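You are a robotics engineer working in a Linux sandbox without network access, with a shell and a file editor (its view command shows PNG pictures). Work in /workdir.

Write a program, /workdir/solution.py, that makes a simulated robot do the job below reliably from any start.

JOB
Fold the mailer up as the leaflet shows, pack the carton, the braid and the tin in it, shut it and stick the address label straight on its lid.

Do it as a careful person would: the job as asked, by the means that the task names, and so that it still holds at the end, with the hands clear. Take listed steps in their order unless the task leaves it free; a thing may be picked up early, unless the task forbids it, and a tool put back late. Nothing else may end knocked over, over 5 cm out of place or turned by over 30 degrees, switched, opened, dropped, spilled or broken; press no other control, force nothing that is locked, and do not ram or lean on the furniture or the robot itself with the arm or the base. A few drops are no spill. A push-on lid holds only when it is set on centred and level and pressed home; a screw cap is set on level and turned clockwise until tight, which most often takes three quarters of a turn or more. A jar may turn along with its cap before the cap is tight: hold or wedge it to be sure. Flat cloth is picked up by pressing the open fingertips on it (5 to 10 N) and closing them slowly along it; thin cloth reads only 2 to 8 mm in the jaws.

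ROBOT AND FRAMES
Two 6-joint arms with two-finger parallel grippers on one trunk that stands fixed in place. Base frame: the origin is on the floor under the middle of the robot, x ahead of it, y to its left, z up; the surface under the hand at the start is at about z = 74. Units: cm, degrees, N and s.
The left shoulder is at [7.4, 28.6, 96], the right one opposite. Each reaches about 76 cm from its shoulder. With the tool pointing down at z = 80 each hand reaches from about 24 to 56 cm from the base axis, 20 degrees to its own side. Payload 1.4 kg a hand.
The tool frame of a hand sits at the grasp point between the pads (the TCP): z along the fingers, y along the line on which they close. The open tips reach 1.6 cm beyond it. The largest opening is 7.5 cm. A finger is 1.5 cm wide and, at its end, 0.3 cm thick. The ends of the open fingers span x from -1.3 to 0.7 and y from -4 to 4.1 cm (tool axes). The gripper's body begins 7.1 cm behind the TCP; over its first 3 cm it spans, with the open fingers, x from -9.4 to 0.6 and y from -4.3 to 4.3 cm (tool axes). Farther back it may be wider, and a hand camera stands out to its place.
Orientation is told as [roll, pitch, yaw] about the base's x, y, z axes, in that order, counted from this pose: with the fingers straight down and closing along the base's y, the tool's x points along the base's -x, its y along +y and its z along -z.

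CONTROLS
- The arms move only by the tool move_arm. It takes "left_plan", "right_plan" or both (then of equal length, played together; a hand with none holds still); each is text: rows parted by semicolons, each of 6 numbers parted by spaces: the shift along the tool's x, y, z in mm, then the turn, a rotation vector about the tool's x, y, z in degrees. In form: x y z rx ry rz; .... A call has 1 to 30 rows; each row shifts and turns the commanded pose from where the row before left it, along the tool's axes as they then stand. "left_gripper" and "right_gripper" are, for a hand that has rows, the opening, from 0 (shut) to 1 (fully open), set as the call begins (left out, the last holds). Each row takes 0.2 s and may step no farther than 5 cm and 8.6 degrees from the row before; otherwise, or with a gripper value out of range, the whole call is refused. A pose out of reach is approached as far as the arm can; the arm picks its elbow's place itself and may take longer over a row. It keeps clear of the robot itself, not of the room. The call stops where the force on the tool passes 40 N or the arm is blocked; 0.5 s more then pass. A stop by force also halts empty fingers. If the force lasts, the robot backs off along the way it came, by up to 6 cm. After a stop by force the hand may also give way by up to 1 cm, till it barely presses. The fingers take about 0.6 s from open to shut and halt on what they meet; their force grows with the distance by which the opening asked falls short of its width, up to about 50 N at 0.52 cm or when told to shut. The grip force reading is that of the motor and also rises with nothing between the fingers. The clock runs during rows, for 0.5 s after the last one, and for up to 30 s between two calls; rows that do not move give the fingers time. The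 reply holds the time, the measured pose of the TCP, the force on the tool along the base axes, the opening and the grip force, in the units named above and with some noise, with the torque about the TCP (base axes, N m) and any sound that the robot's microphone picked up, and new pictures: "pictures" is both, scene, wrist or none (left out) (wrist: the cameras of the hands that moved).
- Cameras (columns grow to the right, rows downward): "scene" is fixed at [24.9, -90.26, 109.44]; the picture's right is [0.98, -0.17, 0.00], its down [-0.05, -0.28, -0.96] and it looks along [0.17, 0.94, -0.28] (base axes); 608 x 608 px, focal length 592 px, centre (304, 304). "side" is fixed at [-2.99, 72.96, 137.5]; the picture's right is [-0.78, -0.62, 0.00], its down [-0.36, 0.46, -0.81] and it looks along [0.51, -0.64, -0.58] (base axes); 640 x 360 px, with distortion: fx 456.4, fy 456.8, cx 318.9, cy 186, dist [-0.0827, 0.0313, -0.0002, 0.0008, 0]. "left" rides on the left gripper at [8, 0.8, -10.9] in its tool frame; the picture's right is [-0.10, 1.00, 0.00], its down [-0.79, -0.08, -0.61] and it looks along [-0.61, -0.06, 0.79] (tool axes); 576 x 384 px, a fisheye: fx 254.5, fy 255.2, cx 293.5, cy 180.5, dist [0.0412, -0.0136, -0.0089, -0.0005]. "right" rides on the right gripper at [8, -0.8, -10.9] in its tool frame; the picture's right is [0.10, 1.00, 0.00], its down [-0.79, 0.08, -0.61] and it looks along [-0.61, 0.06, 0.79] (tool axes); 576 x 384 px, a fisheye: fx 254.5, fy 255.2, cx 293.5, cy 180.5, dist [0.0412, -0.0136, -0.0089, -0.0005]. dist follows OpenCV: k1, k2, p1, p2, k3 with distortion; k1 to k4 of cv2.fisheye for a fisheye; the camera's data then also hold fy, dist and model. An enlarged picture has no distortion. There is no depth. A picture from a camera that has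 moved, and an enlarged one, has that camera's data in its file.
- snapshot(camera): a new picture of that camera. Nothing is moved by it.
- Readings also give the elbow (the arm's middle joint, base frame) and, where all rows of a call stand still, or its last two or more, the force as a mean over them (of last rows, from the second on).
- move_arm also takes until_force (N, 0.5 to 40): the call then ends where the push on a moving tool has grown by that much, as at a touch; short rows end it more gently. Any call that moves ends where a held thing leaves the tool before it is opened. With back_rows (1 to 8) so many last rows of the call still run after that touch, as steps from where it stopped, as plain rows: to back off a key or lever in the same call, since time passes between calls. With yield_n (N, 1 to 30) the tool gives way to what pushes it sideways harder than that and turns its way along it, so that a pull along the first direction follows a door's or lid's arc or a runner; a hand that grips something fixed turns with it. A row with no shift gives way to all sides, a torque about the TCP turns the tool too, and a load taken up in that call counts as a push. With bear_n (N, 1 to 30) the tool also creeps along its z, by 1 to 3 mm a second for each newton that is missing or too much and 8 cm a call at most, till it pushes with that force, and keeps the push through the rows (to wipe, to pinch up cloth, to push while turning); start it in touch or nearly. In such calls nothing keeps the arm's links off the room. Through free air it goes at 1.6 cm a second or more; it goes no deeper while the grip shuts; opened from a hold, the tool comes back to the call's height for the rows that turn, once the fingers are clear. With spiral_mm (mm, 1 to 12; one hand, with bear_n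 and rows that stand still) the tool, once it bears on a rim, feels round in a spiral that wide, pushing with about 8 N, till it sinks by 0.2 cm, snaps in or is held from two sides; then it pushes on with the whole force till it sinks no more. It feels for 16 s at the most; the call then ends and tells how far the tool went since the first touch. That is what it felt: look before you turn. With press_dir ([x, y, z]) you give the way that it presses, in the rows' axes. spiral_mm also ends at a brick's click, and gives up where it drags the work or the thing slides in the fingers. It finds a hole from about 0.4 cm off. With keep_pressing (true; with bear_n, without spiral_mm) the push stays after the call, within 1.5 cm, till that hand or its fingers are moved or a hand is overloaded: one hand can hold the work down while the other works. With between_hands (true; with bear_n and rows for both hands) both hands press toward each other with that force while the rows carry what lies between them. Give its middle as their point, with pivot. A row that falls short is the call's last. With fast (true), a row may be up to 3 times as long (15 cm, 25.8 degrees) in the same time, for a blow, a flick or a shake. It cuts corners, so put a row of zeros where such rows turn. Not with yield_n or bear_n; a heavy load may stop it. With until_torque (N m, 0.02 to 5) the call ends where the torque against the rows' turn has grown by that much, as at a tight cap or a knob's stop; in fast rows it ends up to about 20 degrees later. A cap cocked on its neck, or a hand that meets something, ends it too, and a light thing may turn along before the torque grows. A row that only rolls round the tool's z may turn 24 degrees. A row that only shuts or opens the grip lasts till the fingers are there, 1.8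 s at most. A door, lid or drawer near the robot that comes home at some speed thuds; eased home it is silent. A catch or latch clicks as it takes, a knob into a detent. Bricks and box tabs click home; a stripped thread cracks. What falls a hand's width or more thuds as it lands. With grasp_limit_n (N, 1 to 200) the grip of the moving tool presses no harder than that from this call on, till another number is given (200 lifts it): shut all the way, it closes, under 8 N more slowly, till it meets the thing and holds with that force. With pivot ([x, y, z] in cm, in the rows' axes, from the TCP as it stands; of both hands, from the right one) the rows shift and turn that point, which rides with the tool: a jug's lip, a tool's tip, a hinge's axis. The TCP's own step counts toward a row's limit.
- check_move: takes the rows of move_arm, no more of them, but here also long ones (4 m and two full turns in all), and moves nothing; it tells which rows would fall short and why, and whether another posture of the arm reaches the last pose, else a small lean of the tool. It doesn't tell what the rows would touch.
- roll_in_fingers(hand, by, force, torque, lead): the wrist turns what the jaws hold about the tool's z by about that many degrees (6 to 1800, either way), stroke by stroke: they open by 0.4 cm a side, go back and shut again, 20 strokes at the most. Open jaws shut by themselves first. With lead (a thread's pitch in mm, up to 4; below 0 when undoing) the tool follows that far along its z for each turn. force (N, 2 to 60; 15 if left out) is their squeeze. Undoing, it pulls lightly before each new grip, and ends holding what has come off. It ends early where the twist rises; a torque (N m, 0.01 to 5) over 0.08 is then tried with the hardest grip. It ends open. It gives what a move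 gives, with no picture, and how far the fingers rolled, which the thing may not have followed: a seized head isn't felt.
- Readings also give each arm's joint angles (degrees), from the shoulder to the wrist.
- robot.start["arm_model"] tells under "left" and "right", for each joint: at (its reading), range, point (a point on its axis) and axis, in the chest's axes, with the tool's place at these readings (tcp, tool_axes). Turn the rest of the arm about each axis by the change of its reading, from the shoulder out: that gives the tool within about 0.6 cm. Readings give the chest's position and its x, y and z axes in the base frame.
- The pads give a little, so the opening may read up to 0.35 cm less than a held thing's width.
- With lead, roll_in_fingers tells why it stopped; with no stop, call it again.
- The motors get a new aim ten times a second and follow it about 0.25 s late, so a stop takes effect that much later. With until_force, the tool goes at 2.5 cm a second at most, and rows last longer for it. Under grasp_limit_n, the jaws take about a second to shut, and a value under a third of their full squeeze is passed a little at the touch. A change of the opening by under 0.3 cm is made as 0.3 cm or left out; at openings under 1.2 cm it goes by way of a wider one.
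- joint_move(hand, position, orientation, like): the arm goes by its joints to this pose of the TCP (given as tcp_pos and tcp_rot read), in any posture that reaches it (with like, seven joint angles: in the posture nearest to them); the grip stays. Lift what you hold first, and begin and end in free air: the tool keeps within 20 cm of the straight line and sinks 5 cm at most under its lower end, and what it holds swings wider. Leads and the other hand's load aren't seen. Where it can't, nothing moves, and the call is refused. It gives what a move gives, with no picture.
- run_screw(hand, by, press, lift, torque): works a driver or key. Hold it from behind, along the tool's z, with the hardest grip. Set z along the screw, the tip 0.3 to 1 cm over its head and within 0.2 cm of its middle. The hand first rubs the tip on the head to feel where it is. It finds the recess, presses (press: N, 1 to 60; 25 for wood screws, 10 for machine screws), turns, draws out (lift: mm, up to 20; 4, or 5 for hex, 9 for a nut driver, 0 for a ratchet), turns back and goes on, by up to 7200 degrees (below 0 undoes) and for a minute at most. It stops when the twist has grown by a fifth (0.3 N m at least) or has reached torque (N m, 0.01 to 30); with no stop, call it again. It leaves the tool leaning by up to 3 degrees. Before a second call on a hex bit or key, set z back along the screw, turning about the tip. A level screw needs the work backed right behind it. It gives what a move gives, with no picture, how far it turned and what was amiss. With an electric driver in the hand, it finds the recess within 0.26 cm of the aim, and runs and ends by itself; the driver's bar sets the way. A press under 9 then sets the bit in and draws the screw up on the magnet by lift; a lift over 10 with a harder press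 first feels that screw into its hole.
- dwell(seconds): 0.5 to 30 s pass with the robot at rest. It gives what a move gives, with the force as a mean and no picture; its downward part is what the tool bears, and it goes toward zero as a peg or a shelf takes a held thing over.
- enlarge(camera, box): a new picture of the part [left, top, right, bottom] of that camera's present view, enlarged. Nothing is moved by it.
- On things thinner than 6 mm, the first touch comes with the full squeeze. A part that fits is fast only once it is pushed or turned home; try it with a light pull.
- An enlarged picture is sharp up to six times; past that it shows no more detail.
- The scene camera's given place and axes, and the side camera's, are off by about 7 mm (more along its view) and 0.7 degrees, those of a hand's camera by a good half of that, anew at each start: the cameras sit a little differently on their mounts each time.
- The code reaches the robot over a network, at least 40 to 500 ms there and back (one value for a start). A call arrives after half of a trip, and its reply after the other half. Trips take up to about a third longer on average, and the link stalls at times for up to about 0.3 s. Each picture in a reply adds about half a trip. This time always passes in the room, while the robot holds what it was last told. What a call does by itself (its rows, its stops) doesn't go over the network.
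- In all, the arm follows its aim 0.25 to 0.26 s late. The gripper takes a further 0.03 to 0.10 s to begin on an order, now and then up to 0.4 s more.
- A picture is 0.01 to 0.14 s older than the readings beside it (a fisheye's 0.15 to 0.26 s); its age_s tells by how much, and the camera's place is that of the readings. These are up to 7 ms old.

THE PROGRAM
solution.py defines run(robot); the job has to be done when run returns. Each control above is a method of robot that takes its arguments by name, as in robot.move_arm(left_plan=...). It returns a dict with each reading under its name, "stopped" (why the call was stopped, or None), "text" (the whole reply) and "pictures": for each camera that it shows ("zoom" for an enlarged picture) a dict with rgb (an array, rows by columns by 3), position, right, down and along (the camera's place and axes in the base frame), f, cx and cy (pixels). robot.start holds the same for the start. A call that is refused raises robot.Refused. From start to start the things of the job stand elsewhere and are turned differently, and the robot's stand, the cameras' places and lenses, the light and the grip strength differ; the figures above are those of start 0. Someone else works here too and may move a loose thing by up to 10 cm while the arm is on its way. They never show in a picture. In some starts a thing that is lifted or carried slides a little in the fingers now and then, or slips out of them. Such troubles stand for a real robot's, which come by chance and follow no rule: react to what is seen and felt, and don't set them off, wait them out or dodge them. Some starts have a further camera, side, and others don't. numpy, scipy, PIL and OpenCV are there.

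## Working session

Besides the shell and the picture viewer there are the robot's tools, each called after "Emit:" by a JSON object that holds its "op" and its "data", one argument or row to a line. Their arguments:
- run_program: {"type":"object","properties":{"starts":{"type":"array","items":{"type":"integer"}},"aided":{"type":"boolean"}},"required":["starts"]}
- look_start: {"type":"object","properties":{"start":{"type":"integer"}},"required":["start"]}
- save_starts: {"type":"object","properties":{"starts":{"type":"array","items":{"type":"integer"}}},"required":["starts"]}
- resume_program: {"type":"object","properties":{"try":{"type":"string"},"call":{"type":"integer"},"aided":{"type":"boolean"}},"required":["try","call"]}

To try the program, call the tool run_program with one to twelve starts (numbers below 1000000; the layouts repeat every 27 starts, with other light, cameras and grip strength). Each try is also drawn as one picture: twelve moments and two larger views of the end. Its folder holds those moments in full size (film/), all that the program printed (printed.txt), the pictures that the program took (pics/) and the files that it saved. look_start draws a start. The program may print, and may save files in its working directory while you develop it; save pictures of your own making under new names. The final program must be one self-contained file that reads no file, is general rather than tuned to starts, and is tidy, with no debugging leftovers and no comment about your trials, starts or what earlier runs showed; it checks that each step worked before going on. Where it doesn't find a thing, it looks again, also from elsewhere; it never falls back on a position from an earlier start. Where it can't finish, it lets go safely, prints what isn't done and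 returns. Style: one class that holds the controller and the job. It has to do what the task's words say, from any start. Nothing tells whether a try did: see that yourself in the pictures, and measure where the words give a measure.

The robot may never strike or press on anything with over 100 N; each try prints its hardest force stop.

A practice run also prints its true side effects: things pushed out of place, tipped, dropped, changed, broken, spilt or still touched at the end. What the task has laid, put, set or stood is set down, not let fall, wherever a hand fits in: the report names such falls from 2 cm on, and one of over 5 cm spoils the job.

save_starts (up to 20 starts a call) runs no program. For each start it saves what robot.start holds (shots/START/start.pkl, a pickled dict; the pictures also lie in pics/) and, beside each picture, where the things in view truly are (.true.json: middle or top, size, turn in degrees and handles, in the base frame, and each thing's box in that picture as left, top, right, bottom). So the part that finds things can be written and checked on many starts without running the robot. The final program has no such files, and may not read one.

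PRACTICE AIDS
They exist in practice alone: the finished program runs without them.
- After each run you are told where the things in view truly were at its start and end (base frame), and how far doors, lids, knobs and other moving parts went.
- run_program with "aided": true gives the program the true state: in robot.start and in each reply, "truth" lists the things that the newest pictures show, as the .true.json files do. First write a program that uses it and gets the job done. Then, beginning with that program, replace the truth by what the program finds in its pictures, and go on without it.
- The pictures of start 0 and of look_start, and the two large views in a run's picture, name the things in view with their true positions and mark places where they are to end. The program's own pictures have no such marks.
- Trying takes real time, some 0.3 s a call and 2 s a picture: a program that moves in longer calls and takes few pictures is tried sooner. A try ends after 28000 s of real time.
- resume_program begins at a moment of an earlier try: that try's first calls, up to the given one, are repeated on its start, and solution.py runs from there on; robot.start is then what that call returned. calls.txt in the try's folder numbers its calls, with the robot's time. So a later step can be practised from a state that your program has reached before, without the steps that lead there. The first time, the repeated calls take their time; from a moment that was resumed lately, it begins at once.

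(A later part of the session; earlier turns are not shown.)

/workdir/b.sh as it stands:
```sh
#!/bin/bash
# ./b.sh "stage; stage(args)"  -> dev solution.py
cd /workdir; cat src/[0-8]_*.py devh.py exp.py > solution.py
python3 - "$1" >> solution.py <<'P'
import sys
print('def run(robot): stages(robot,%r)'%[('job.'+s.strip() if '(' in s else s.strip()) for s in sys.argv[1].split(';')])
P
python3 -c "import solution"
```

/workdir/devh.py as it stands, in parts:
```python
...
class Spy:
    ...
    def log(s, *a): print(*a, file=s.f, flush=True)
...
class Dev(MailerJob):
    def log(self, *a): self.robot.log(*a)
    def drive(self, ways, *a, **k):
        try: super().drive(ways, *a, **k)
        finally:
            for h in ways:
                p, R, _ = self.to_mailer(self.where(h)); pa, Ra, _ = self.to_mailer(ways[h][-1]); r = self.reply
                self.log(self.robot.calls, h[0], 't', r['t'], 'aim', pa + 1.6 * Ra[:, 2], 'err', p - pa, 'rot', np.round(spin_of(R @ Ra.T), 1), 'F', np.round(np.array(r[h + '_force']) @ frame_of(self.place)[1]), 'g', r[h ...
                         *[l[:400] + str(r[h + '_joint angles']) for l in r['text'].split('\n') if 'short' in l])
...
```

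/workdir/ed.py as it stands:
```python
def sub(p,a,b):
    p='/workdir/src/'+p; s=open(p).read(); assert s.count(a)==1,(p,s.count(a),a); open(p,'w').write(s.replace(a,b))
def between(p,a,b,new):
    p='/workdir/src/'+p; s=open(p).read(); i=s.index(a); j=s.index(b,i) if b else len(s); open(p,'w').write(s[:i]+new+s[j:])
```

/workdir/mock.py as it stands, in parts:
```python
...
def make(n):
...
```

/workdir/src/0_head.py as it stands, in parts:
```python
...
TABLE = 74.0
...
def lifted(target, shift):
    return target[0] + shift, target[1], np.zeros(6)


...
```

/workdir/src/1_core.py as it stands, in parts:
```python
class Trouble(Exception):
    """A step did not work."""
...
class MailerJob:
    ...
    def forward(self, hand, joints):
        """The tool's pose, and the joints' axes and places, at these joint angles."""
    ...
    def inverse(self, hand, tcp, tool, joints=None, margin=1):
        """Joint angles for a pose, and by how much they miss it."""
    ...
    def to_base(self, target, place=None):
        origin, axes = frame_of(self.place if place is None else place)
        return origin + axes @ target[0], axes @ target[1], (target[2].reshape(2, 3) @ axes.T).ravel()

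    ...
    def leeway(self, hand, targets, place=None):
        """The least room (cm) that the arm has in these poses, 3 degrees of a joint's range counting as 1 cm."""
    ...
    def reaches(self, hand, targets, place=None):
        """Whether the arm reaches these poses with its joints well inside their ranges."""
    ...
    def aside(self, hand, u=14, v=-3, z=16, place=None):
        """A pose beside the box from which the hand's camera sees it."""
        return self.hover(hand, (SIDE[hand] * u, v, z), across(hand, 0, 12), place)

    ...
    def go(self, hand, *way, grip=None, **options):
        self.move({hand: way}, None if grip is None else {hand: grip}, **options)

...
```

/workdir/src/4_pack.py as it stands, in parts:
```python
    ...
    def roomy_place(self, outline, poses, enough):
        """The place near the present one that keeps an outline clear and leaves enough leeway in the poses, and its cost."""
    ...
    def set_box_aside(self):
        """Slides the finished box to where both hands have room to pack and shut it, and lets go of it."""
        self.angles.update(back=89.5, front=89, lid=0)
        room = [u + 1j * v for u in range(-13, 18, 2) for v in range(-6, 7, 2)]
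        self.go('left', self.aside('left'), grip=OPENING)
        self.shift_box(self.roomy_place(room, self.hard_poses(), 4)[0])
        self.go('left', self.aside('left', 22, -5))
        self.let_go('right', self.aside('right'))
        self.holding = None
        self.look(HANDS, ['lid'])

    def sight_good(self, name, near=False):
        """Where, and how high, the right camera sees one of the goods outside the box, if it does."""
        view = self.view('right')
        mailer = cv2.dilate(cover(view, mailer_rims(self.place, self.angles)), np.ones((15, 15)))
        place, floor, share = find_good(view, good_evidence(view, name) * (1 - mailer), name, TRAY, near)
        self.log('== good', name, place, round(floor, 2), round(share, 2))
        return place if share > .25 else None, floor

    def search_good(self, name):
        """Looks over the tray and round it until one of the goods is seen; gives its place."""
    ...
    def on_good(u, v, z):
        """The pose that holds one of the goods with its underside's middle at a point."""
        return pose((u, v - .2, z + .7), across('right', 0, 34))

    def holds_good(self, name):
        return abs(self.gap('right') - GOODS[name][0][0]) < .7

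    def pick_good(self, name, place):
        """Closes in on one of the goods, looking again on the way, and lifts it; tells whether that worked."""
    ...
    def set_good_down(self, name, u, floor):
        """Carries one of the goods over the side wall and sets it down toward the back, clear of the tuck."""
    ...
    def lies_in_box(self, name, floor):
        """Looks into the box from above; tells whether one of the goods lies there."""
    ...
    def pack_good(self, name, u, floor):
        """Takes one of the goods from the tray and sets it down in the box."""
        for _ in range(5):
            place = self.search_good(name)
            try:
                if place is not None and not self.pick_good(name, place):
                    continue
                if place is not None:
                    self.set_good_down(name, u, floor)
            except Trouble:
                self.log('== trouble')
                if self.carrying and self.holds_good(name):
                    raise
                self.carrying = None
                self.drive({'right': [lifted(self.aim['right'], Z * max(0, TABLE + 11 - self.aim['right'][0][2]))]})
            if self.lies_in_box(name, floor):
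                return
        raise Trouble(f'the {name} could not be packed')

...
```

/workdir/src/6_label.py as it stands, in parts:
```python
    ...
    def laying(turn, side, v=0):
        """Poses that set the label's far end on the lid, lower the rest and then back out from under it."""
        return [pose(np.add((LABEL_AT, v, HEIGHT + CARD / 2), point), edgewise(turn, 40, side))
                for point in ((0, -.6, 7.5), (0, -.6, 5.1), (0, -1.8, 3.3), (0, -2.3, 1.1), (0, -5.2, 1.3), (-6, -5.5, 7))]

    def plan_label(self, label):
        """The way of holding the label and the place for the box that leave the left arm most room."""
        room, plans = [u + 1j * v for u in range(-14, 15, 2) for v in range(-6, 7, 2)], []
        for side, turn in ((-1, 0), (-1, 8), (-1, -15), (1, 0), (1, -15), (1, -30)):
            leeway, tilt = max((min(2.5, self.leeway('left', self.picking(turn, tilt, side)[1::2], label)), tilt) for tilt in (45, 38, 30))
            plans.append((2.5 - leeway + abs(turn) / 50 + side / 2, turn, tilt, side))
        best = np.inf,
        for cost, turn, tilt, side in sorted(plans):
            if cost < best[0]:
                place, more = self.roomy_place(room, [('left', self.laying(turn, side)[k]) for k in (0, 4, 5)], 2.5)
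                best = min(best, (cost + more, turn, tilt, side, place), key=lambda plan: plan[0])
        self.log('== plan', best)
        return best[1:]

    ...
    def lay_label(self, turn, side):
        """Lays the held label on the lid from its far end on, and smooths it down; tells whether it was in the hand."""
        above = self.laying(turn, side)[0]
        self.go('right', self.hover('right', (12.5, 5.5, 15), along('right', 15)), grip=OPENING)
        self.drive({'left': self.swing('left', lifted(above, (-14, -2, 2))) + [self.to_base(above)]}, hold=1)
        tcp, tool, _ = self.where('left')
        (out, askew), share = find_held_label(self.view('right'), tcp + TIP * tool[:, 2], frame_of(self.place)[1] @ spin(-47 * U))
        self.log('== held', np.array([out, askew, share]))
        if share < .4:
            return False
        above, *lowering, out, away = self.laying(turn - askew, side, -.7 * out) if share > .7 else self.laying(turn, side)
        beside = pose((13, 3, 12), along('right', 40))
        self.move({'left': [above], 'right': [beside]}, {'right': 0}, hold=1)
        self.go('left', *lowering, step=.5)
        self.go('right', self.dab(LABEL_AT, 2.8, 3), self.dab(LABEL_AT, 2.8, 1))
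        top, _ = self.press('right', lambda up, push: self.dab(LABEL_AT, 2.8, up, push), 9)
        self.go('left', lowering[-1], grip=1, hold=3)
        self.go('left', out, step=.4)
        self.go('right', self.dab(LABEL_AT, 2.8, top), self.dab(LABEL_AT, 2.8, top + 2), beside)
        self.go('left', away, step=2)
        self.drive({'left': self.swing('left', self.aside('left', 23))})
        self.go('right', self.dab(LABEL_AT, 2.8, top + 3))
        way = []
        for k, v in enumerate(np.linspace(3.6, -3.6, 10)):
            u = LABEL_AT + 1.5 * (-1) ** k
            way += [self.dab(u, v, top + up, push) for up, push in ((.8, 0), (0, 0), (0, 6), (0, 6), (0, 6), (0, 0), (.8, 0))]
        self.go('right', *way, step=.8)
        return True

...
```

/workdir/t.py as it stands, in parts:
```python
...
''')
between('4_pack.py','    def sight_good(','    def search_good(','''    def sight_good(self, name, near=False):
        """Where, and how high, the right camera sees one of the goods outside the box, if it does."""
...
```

```bash
cd /workdir; export OMP_NUM_THREADS=1 OPENBLAS_NUM_THREADS=1; cat > t1.py <<'E'
from mock import *
j=make(7); j.place=np.array([45.22,-5.82,-84.56])
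print(j.arms['left']['range'].T)
for turn in (0,4,8,11.4,15):
    for k in (0,1,3,4,5):
        t=j.laying(turn,-1,-.26)[k]; q,m=j.inverse('left',*j.to_base(t)[:2]); print(turn,k,q,round(m,2),round(j.leeway('left',[t]),2))
j=make(15); j.place=np.array([42.73,7.33,-96.1])
for h,t in (('left',j.aside('left',22,-5)),('right',j.on_good(-2.8,-1,9.5))):
    p,R,_=j.to_base(t); q,m=j.inverse(h,p,R); print(h,q,p); print(j.forward(h,q)[3])
E
python3 t1.py; grep -n "^27[0-9] l\|^26[0-9] l" runs/089_start366/log.txt | cut -c1-150
```

```text
[[-148.  -88.    2.  -88.    2. -118.]
 [ 173.  118.  175.   88.  178.  118.]]
0 0 [ 60.36  51.99  62.7   39.28 134.33 -34.95] 0.0 14.56
0 1 [ 60.36  53.51  65.46  34.99 134.33 -34.95] 0.0 14.56
0 3 [ 62.14  55.68  70.75  29.12 135.09 -32.7 ] 0.0 12.01
0 4 [ 65.27  53.73  73.64  31.13 136.31 -28.57] 0.0 10.33
0 5 [ 63.02  35.69  92.25  28.43 135.45 -31.55] 0.0 13.15
4 0 [ 60.66  57.77  51.82  49.43 136.63 -31.15] 0.0 12.86
4 1 [ 60.66  58.92  55.16  44.95 136.63 -31.15] 0.0 13.79
4 3 [ 62.4   60.53  61.24  39.   137.23 -28.77] 0.0 11.62
4 4 [ 65.45  58.52  64.38  41.06 138.15 -24.44] 0.0 10.58
4 5 [ 63.29  39.64  85.52  36.54 137.52 -27.51] 0.0 13.24
8 0 [ 60.87  66.12  35.91  62.4  138.64 -27.02] 0.0 8.53
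8 1 [ 60.87  66.32  40.97  57.14 138.64 -27.02] 0.0 10.29
8 3 [ 62.56  66.8   49.07  50.44 139.07 -24.53] 0.0 11.2
8 4 [ 65.55  64.52  52.9   52.29 139.69 -20.05] 0.0 10.88
8 5 [ 63.46  44.05  78.05  45.23 139.28 -23.19] 0.0 12.91
11.4 0 [ 60.98  80.82   6.9   80.85 140.1  -23.83] 0.56 -0.56
11.4 1 [ 60.98  80.08  13.77  75.05 140.1  -23.58] 0.11 -0.11
11.4 3 [ 62.64  74.83  33.38  63.04 140.4  -20.71] 0.0 8.32
11.4 4 [ 65.56  71.52  39.44  63.81 140.75 -16.15] 0.0 8.06
11.4 5 [ 63.53  48.24  70.94  53.13 140.52 -19.33] 0.0 11.62
15 0 [ 61.04  83.24   3.18  86.52 141.42 -20.46] 2.08 -2.08
15 1 [ 61.04  84.     6.84  82.5  141.4  -20.14] 1.78 -1.78
15 3 [ 62.66  79.4   24.93  71.48 141.52 -17.18] 0.97 -0.97
15 4 [ 65.53  81.85  19.31  78.4  141.62 -12.45] 0.38 -0.38
15 5 [ 63.53  53.27  62.39  62.13 141.59 -15.08] 0.0 8.62
left [  0.52  14.24 102.37  51.45  88.85  -5.45] [39.77 29.77 91.57]
[[  5.99  30.    91.92]
 [  7.99  29.97  96.01]
 [ 14.48  29.92 121.59]
 [ 39.08  29.7  115.98]
 [ 44.47  29.65 109.57]
 [ 41.34  29.6  105.29]]
right [ 54.38  52.78  58.24  50.61 119.12  55.66] [40.94 10.34 85.53]
[[  5.99 -30.    91.92]
 [  7.15 -28.38  96.01]
 [ 19.4  -11.29 111.97]
 [ 33.96   9.06 108.8 ]
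 [ 37.51  14.   103.02]
 [ 37.29  10.73  98.84]]
322:260 l t 488.2 aim [-8.8   0.    7.31] err [-0.06  0.07  0.25] rot [-0.2  0.1  0.5] F [-3. -4.  4.] g 0.0 40.0  
323:261 l t 489.1 aim [-8.8   0.    7.01] err [-0.05  0.02  0.5 ] rot [-0.2  0.2  0.4] F [-1. -2.  9.] g 0.0 39.7  
324:262 l t 490.8 aim [-8.8   0.    7.31] err [-0.24 -0.27 -0.23] rot [-0.1  0.6  0.3] F [ 1. -1. 26.] g 0.0 39.6  
325:263 l t 491.8 aim [-8.8   0.    7.48] err [-0.21 -0.2  -0.32] rot [-0.   0.6  0.3] F [ 2. -2. 24.] g 0.0 40.4  
327:264 l t 496.9 aim [-13.   -1.5  13. ] err [ 0.08  0.02 -0.1 ] rot [-0.5  0.1 -0.2] F [ 1.  3. -1.] g 0.0 40.5  
329:266 l t 499.3 aim [-14.  -3.  16.] err [-0.03 -0.04  0.06] rot [0.3 0.1 0.6] F [-2. -3. -1.] g 7.52 0.1  
331:267 l t 502.2 aim [-14.15   1.01  16.  ] err [-0.02  0.06  0.11] rot [0.4 0.2 0.3] F [-3. -5. -1.] g 7.52 0.1  
332:268 l t 503.6 aim [-22.  -5.  16.] err [ 0.08 -0.02  0.06] rot [-0.2  0.3  0.5] F [1. 4. 2.] g 7.52 0.0  
```

```bash
cd /workdir; ls runs/089_start366/ runs/089_start366/film; ls runs/089_start366/pics | tail -3; grep -n "meet the other" runs/0[78]*/log.txt | cut -c1-330; grep -n " l t " runs/089_start366/log.txt | tail -3 | cut -c1-150
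```

```text
runs/089_start366/:
calls.txt
ck_0_15.1_0.pkl
ck_10_432.7_0.pkl
ck_11_448.5_0.pkl
ck_12_498.1_0.pkl
ck_13_509.7_0.pkl
ck_1_72.6_0.pkl
ck_2_102.1_0.pkl
ck_3_131.6_0.pkl
ck_4_201.9_0.pkl
ck_5_225.9_0.pkl
ck_6_250.8_0.pkl
ck_7_289.5_0.pkl
ck_8_305.1_0.pkl
ck_9_418.4_0.pkl
film
film.png
kept.pkl
log.txt
pics
printed.txt
solution.py

runs/089_start366/film:
00_0s.png
01_25s.png
02_56s.png
03_80s.png
04_107s.png
05_140s.png
06_201s.png
07_251s.png
08_310s.png
09_388s.png
10_505s.png
11_616s.png
371_right.png
373_zoom.json
373_zoom.png
runs/084_start130/log.txt:252:199 l t 377.3 aim [-7.   0.4  1.6] err [-0.04 -0.09  0.8 ] rot [-0.4 -0.  -0.2] F [-2. -1.  2.] g 5.42 0.1   left hand out of reach, approached as far as the arm can: row 7 (row 7: the arm would meet the other arm; short by 0.7 cm and 0.0 degrees)[43.0, 29.4, 0.0, 119.4, 4.2, 110.8, 40.6]
runs/084_start130/log.txt:262:207 l t 392.4 aim [-7.   0.4  1.6] err [-0.01 -0.14  0.82] rot [-0.3  0.   0.4] F [-3. -1.  1.] g 5.36 0.0   left hand out of reach, approached as far as the arm can: row 7 (row 7: the arm would meet the other arm; short by 0.6 cm and 0.0 degrees)[43.1, 29.5, 0.0, 119.3, 4.6, 111.1, 41.3]
runs/084_start130/log.txt:346:295 l t 543.1 aim [-7.   0.4  1.6] err [ 0.14 -0.    0.87] rot [-0.2 -0.5  0. ] F [-1. -0.  1.] g 5.39 0.1   left hand out of reach, approached as far as the arm can: row 7 (row 7: the arm would meet the other arm; short by 0.6 cm and 0.0 degrees)[43.1, 29.5, 0.0, 119.2, 4.1, 110.7, 41.0]
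runs/087_start130/log.txt:429:362 l t 698.7 aim [ 2.6  -5.94 15.61] err [-0.12  0.61 -4.64] rot [-0.5  0.1 -0.1] F [ 1.  1. -2.] g 1.02 0.1   left hand out of reach, approached as far as the arm can: row 2 (row 2: the arm would meet the other arm; short by 0.9 cm and 0.0 degrees)[71.2, 60.7, 0.0, 53.5, 48.3, 137.8, -17.2]
runs/087_start141/log.txt:423:362 l t 663.1 aim [ 2.6  -6.12 15.61] err [ 0.1   0.13 -1.4 ] rot [-0.6  0.1 -0.3] F [-3.  1. -3.] g 1.03 0.0   left hand out of reach, approached as far as the arm can: row 4 (row 4: the arm would meet the other arm; short by 1.3 cm and 0.0 degrees)[65.2, 38.9, 0.0, 86.8, 38.7, 135.1, -27.6]
runs/087_start227/log.txt:451:372 l t 685.9 aim [ 2.6  -6.1  15.61] err [-0.01  0.1  -1.59] rot [-0.5  0.2 -0.3] F [-1.  0. -2.] g 0.91 0.1   left hand out of reach, approached as far as the arm can: row 4 (row 4: the arm would meet the other arm; short by 1.5 cm and 0.0 degrees)[69.7, 44.7, 0.0, 76.7, 41.0, 136.3, -26.9]
runs/087_start283/log.txt:285:225 l t 406.4 aim [-8.8  -0.    7.14] err [-0.15 -0.14  0.08] rot [0.3 0.4 0.3] F [ 1. -3. 20.] g 0.0 0.0   left hand out of reach, approached as far as the arm can: row 5 (row 5: the arm would meet the other arm; short by 0.5 cm and 1.0 degrees)[54.6, 46.7, 0.0, 72.8, 48.0, 94.1, -39.0]
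runs/087_start95/log.txt:441:369 l t 810.1 aim [ 2.6  -6.27 15.61] err [ 0.13  0.24 -2.1 ] rot [-0.2  0.1 -0.3] F [ 1.  0. -1.] g 1.02 0.0   left hand out of reach, approached as far as the arm can: row 4 (row 4: the arm would meet the other arm; short by 1.9 cm and 0.0 degrees)[64.0, 38.2, 0.0, 89.8, 36.9, 137.6, -20.6]
runs/089_start366/log.txt:390:326 r t 615.2 aim [-2.8 -0.1  9.2] err [ 0.88 -1.44  1.2 ] rot [-0.9 -0.2  0.6] F [ 8. -4. -1.] g 5.04 6.6   right hand out of reach, approached as far as the arm can: row 9 (row 9: the arm would meet the other arm; short by 0.9 cm and 0.0 degrees)[53.3, 49.4, 0.0, 62.2, 45.5, 117.7, 54.9]
329:266 l t 499.3 aim [-14.  -3.  16.] err [-0.03 -0.04  0.06] rot [0.3 0.1 0.6] F [-2. -3. -1.] g 7.52 0.1  
331:267 l t 502.2 aim [-14.15   1.01  16.  ] err [-0.02  0.06  0.11] rot [0.4 0.2 0.3] F [-3. -5. -1.] g 7.52 0.1  
332:268 l t 503.6 aim [-22.  -5.  16.] err [ 0.08 -0.02  0.06] rot [-0.2  0.3  0.5] F [1. 4. 2.] g 7.52 0.0  
```

View /workdir/runs/089_start366/film/11_616s.png

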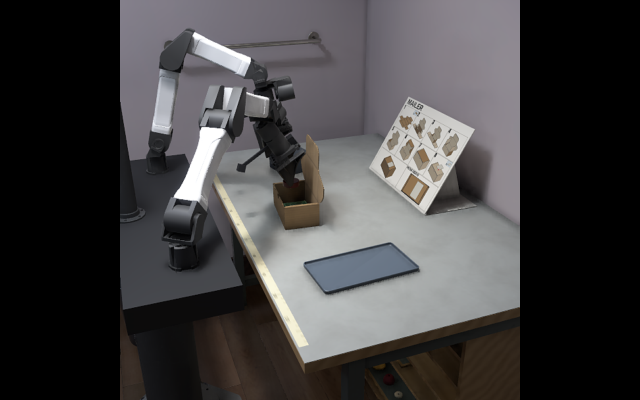

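```bash
cd /workdir; python3 - <<'E'
import glob,re,collections
D=collections.defaultdict(list)
for f in sorted(glob.glob('runs/08[4-9]*/log.txt')):
    for l in open(f):
        if l.startswith('== good'):
            p=l.split(); D[p[2]].append((float(p[-1]),f[5:-8],l[8:].strip()))
        if l.startswith('== inside'):
            p=l.split(); D['in '+p[2]].append((float(p[-1]),f[5:-8],l[8:].strip()))
for k,v in D.items():
    v.sort(); print(k,len(v),'median',v[len(v)//2][0]); 
    for x in v[:9]:
        if x[0]<.45: print('   ',x[1:])
E
grep -n "== good\|== inside" runs/089_start304/log.txt | cut -c1-90
```

```text
carton 79 median 0.82
    ('087_start141', 'carton [  46.    -0.8 -160. ] 0.4 0.0')
    ('087_start141', 'carton [  55.8  -52.  -110. ] 0.4 0.0')
    ('087_start141', 'carton [ 64. -40. -95.] 0.4 0.0')
    ('087_start141', 'carton [ 75.2 -12.  -70. ] 0.4 0.0')
    ('087_start198', 'carton [  57.79  -31.95 -130.  ] 0.55 0.0')
    ('087_start198', 'carton [ 30.66 -34.7  -40.  ] 0.55 0.0')
    ('087_start198', 'carton [ 30.66 -34.7  -40.  ] 0.55 0.0')
    ('087_start198', 'carton [ 30.66 -34.7  -40.  ] 0.55 0.0')
    ('087_start198', 'carton [ 31.06 -35.1  -40.  ] 0.55 0.0')
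in carton 19 median 0.9
braid 59 median 0.86
in braid 19 median 0.79
tin 98 median 0.66
    ('087_start169', 'tin [ 39.6 -13.6   0. ] 0.4 0.0')
    ('087_start169', 'tin [ 39.6 -13.6   0. ] 0.4 0.0')
    ('087_start169', 'tin [ 39.6 -13.6   0. ] 0.4 0.0')
    ('087_start169', 'tin [ 40.  -13.6   0. ] 0.4 0.0')
    ('087_start169', 'tin [ 40.  -13.6   0. ] 0.4 0.0')
    ('087_start169', 'tin [ 40.  -13.6   0. ] 0.4 0.0')
    ('087_start169', 'tin [ 40.  -13.6   0. ] 0.4 0.0')
    ('087_start169', 'tin [ 40.4 -13.6   0. ] 0.4 0.0')
    ('087_start169', 'tin [ 40.4 -13.6   0. ] 0.4 0.0')
in tin 26 median 0.88
    ('084_start101', 'e tin [-7.67  5.19] 90.34093214037793 0.0')
    ('087_start169', 'e tin [-7.57  4.57] 90.91800849110273 0.0')
    ('087_start169', 'e tin [-7.6   5.97] 90.91800849110273 0.0')
    ('087_start169', 'e tin [-7.6   5.97] 90.91800849110273 0.0')
    ('087_start169', 'e tin [-7.67  4.37] 90.91800849110273 0.0')
    ('087_start169', 'e tin [-8.27  4.46] 90.91800849110273 0.0')
    ('089_start304', 'e tin [-7.98  4.66] 90.69979560944904 0.0')
    ('089_start304', 'e tin [-8.39  5.9 ] 90.69979560944904 0.0')
    ('089_start394', 'e tin [-7.38  4.42] 93.28842275401502 0.0')
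279:== good carton [  43.    -32.15 -176.9 ] 0.4 0.89
281:== good carton [  43.18  -31.89 -177.86] 0.5 0.92
283:== good carton [  43.18  -31.74 -178.39] 0.5 0.84
296:== inside carton [-2.82  0.5 ] 0.8324491254632136 0.9
299:== good braid [  34.85  -31.95 -184.4 ] 0.4 0.88
301:== good braid [  34.78  -31.86 -184.15] -0.0 0.9
303:== good braid [  34.88  -31.61 -185.  ] 0.25 0.85
316:== inside braid [ 3.18 -0.11] 1.9497956094490405 0.74
319:== good tin [ 40.8 -13.6   0. ] 0.4 0.0
321:== good tin [ 26.35 -32.     0.  ] 0.4 0.22
323:== good tin [ 41.2 -13.6   0. ] 0.4 0.0
325:== good tin [ 40.8 -13.6   0. ] 0.4 0.0
327:== good tin [ 26.25 -31.8    0.  ] 0.4 0.17
329:== good tin [ 41.6 -13.6   0. ] 0.4 0.0
332:== inside tin [-7.98  4.66] 90.69979560944904 0.0
335:== good tin [ 39.6 -13.6   0. ] 0.4 0.0
337:== good tin [ 26.45 -32.05   0.  ] 0.4 0.23
339:== good tin [ 40.8 -13.6   0. ] 0.4 0.0
341:== good tin [ 41.6 -13.6   0. ] 0.4 0.0
343:== good tin [ 26.35 -31.8    0.  ] 0.4 0.17
345:== good tin [ 40.8 -13.6   0. ] 0.4 0.0
348:== inside tin [-8.39  5.9 ] 90.69979560944904 0.0
351:== good tin [ 40.8 -13.6   0. ] 0.4 0.0
353:== good tin [ 26.4 -31.9   0. ] 0.4 0.27
355:== good tin [ 26.81 -31.33   0.  ] 0.1 0.77
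357:== good tin [ 27.   -31.11   0.  ] 0.3 0.73
370:== inside tin [-2.98 -0.58] 89.41435283598496 0.89
```

```bash
cd /workdir; export OMP_NUM_THREADS=1 OPENBLAS_NUM_THREADS=1; python3 - <<'E'
from ed import *
sub('4_pack.py',"return place if share > .25 else None, floor","return place if share > .12 else None, floor")
sub('4_pack.py',"self.go('left', self.aside('left', 22, -5))","self.go('left', self.aside('left', 27, -5))")
between('4_pack.py',"        for _ in range(5):\n            place = self.search_good(name)","        raise Trouble(f'the {name} could not be packed')",
'''        for _ in range(6):
            try:
                place = None if self.carrying else self.search_good(name)
                if place is not None and not self.pick_good(name, place):
                    continue
                if self.carrying:
                    self.set_good_down(name, u, floor)
            except Trouble:
                self.log('== trouble')
                self.carrying = self.carrying if self.holds_good(name) else None
                self.drive({'right': [lifted(self.aim['right'], Z * max(0, TABLE + 12 - self.aim['right'][0][2]))]})
            if not self.carrying and self.lies_in_box(name, floor):
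                return
''')
sub('6_label.py',"""        above, *lowering, out, away = self.laying(turn - askew, side, -.7 * out) if share > .7 else self.laying(turn, side)
""","""        ways = (self.laying(turn - part * askew, side, -.7 * part * out) for part in (1, .7, .4) if share > .7)
        above, *lowering, out, away = next((way for way in ways if self.reaches('left', way)), self.laying(turn, side))
""")
sub('6_label.py',"""                place, more = self.roomy_place(room, [('left', self.laying(turn, side)[k]) for k in (0, 4, 5)], 2.5)
""","""                poses = [self.laying(turn + askew, side)[k] for askew, k in ((5, 0), (-5, 0), (0, 4), (0, 5))]
                place, more = self.roomy_place(room, [('left', target) for target in poses], 2.5)
""")
E
sed -n 118,146p src/4_pack.py; ./b.sh "$(cat stages1.txt)"; cat mk.sh; time ./mk.sh "[1,2,3,7,15,18,24,25,26]" 2>&1 | cut -c1-220 | tail -30
```

```text
        inside = cv2.fillPoly(np.zeros(view['light'].shape, np.uint8), [np.int32(project(view, corners))], 1) > 0
        place, _, share = find_good(view, np.where(inside, good_evidence(view, name, inside), -1), name, floor)
        self.log('== inside', name, (place[:2] - origin[:2]) @ axes[:2, :2], place[2] - self.place[2], round(share, 2))
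        self.go('right', looking[0], self.aside('right', 15, -6))
        return share > .25

    def pack_good(self, name, u, floor):
        """Takes one of the goods from the tray and sets it down in the box."""
        for _ in range(6):
            try:
                place = None if self.carrying else self.search_good(name)
                if place is not None and not self.pick_good(name, place):
                    continue
                if self.carrying:
                    self.set_good_down(name, u, floor)
            except Trouble:
                self.log('== trouble')
                self.carrying = self.carrying if self.holds_good(name) else None
                self.drive({'right': [lifted(self.aim['right'], Z * max(0, TABLE + 12 - self.aim['right'][0][2]))]})
            if not self.carrying and self.lies_in_box(name, floor):
                return
        raise Trouble(f'the {name} could not be packed')

    def pack(self):
        self.pack_good('carton', -2.8, CARD)
        self.pack_good('braid', 3.1, CARD)
        self.pack_good('tin', -2.8, CARD + THICK)
#!/bin/bash
# mock of the stages after folding
cd /workdir; export OMP_NUM_THREADS=1 OPENBLAS_NUM_THREADS=1; ./b.sh "$(cat stages1.txt)"; Q=$(sed -e 's/look_around; //; s/; /; -/g; s/^/-/' stages0.txt)
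python3 mock.py "$Q; ${2:-set_box_aside; pack; crease_wings; shut_lid; stick_label}" "$1" | sed -e 's/  */ /g; s/\[ /[/g; s/ \]/]/g; s/\. / /g; s/\.\]/]/g'
1 [39 0 -90] [pack] box:1.1(rf1-left inner@set_good_down:1462) [stick_label] hands:0.7(plate-plate@lay_label:1707) <[42 0 -92] 0.4 0s> L(8, 30, -1) 0s t=533
2 [39 9 -90] [pack] box:1.1(rf1-left inner@set_good_down:1462) [stick_label] hands:0.7(plate-plate@lay_label:1707) <[42 2 -92] 0.6 0s> L(8, 45, -1) 0s t=532
3 [39 1 -90] [pack] box:1.1(rf1-left inner@set_good_down:1462) <[40.5 -4 -96] 0.5 0s> L(-15, 45, 1)[40.5 -4 -108] 3s t=547
7 [39 1.5 -90] [pack] box:1.0(rcam-right outer@pick_good:1443) [stick_label] hands:0.8(plate-plate@lay_label:1707) <[40.5 -6 -96] 0.5 0s> L(8, 45, -1) 0s t=535
15 [39 3.5 -90] [pack] box:1.1(rf1-left inner@set_good_down:1462) <[42 0 -92] 0.4 0s> L(0, 45, -1) 0s t=534
18 [39 9.5 -90] [pack] box:1.0(rf1-left inner@set_good_down:1462) <[39 2 -96] 0.5 0s> L(0, 45, 1)[39 2 -112] 2s t=550
24 [39 3 -90] [pack] box:0.9(rcam-right wing@pick_good:1433) [stick_label] hands:0.7(plate-plate@lay_label:1707) <[42 0 -92] 0.5 1s> L(8, 30, -1) 0s t=530
25 [39 10 -90] [pack] box:1.1(rf1-left inner@set_good_down:1462) <[40.5 4 -92] 0.5 0s> L(0, 45, -1) 0s t=533
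26 [39 0 -90] [pack] box:1.0(rcam-right wing@pick_good:1433) <[39 -12 -100] 0.5 0s> L(0, 45, 1)[46.5 -8 -112] 6s t=553
real	1m1.127s
user	1m44.975s
sys	0m0.607s
```

```bash
cd /workdir
./b.sh "$(cat stages1.txt)"
```

```text
(no output)
```

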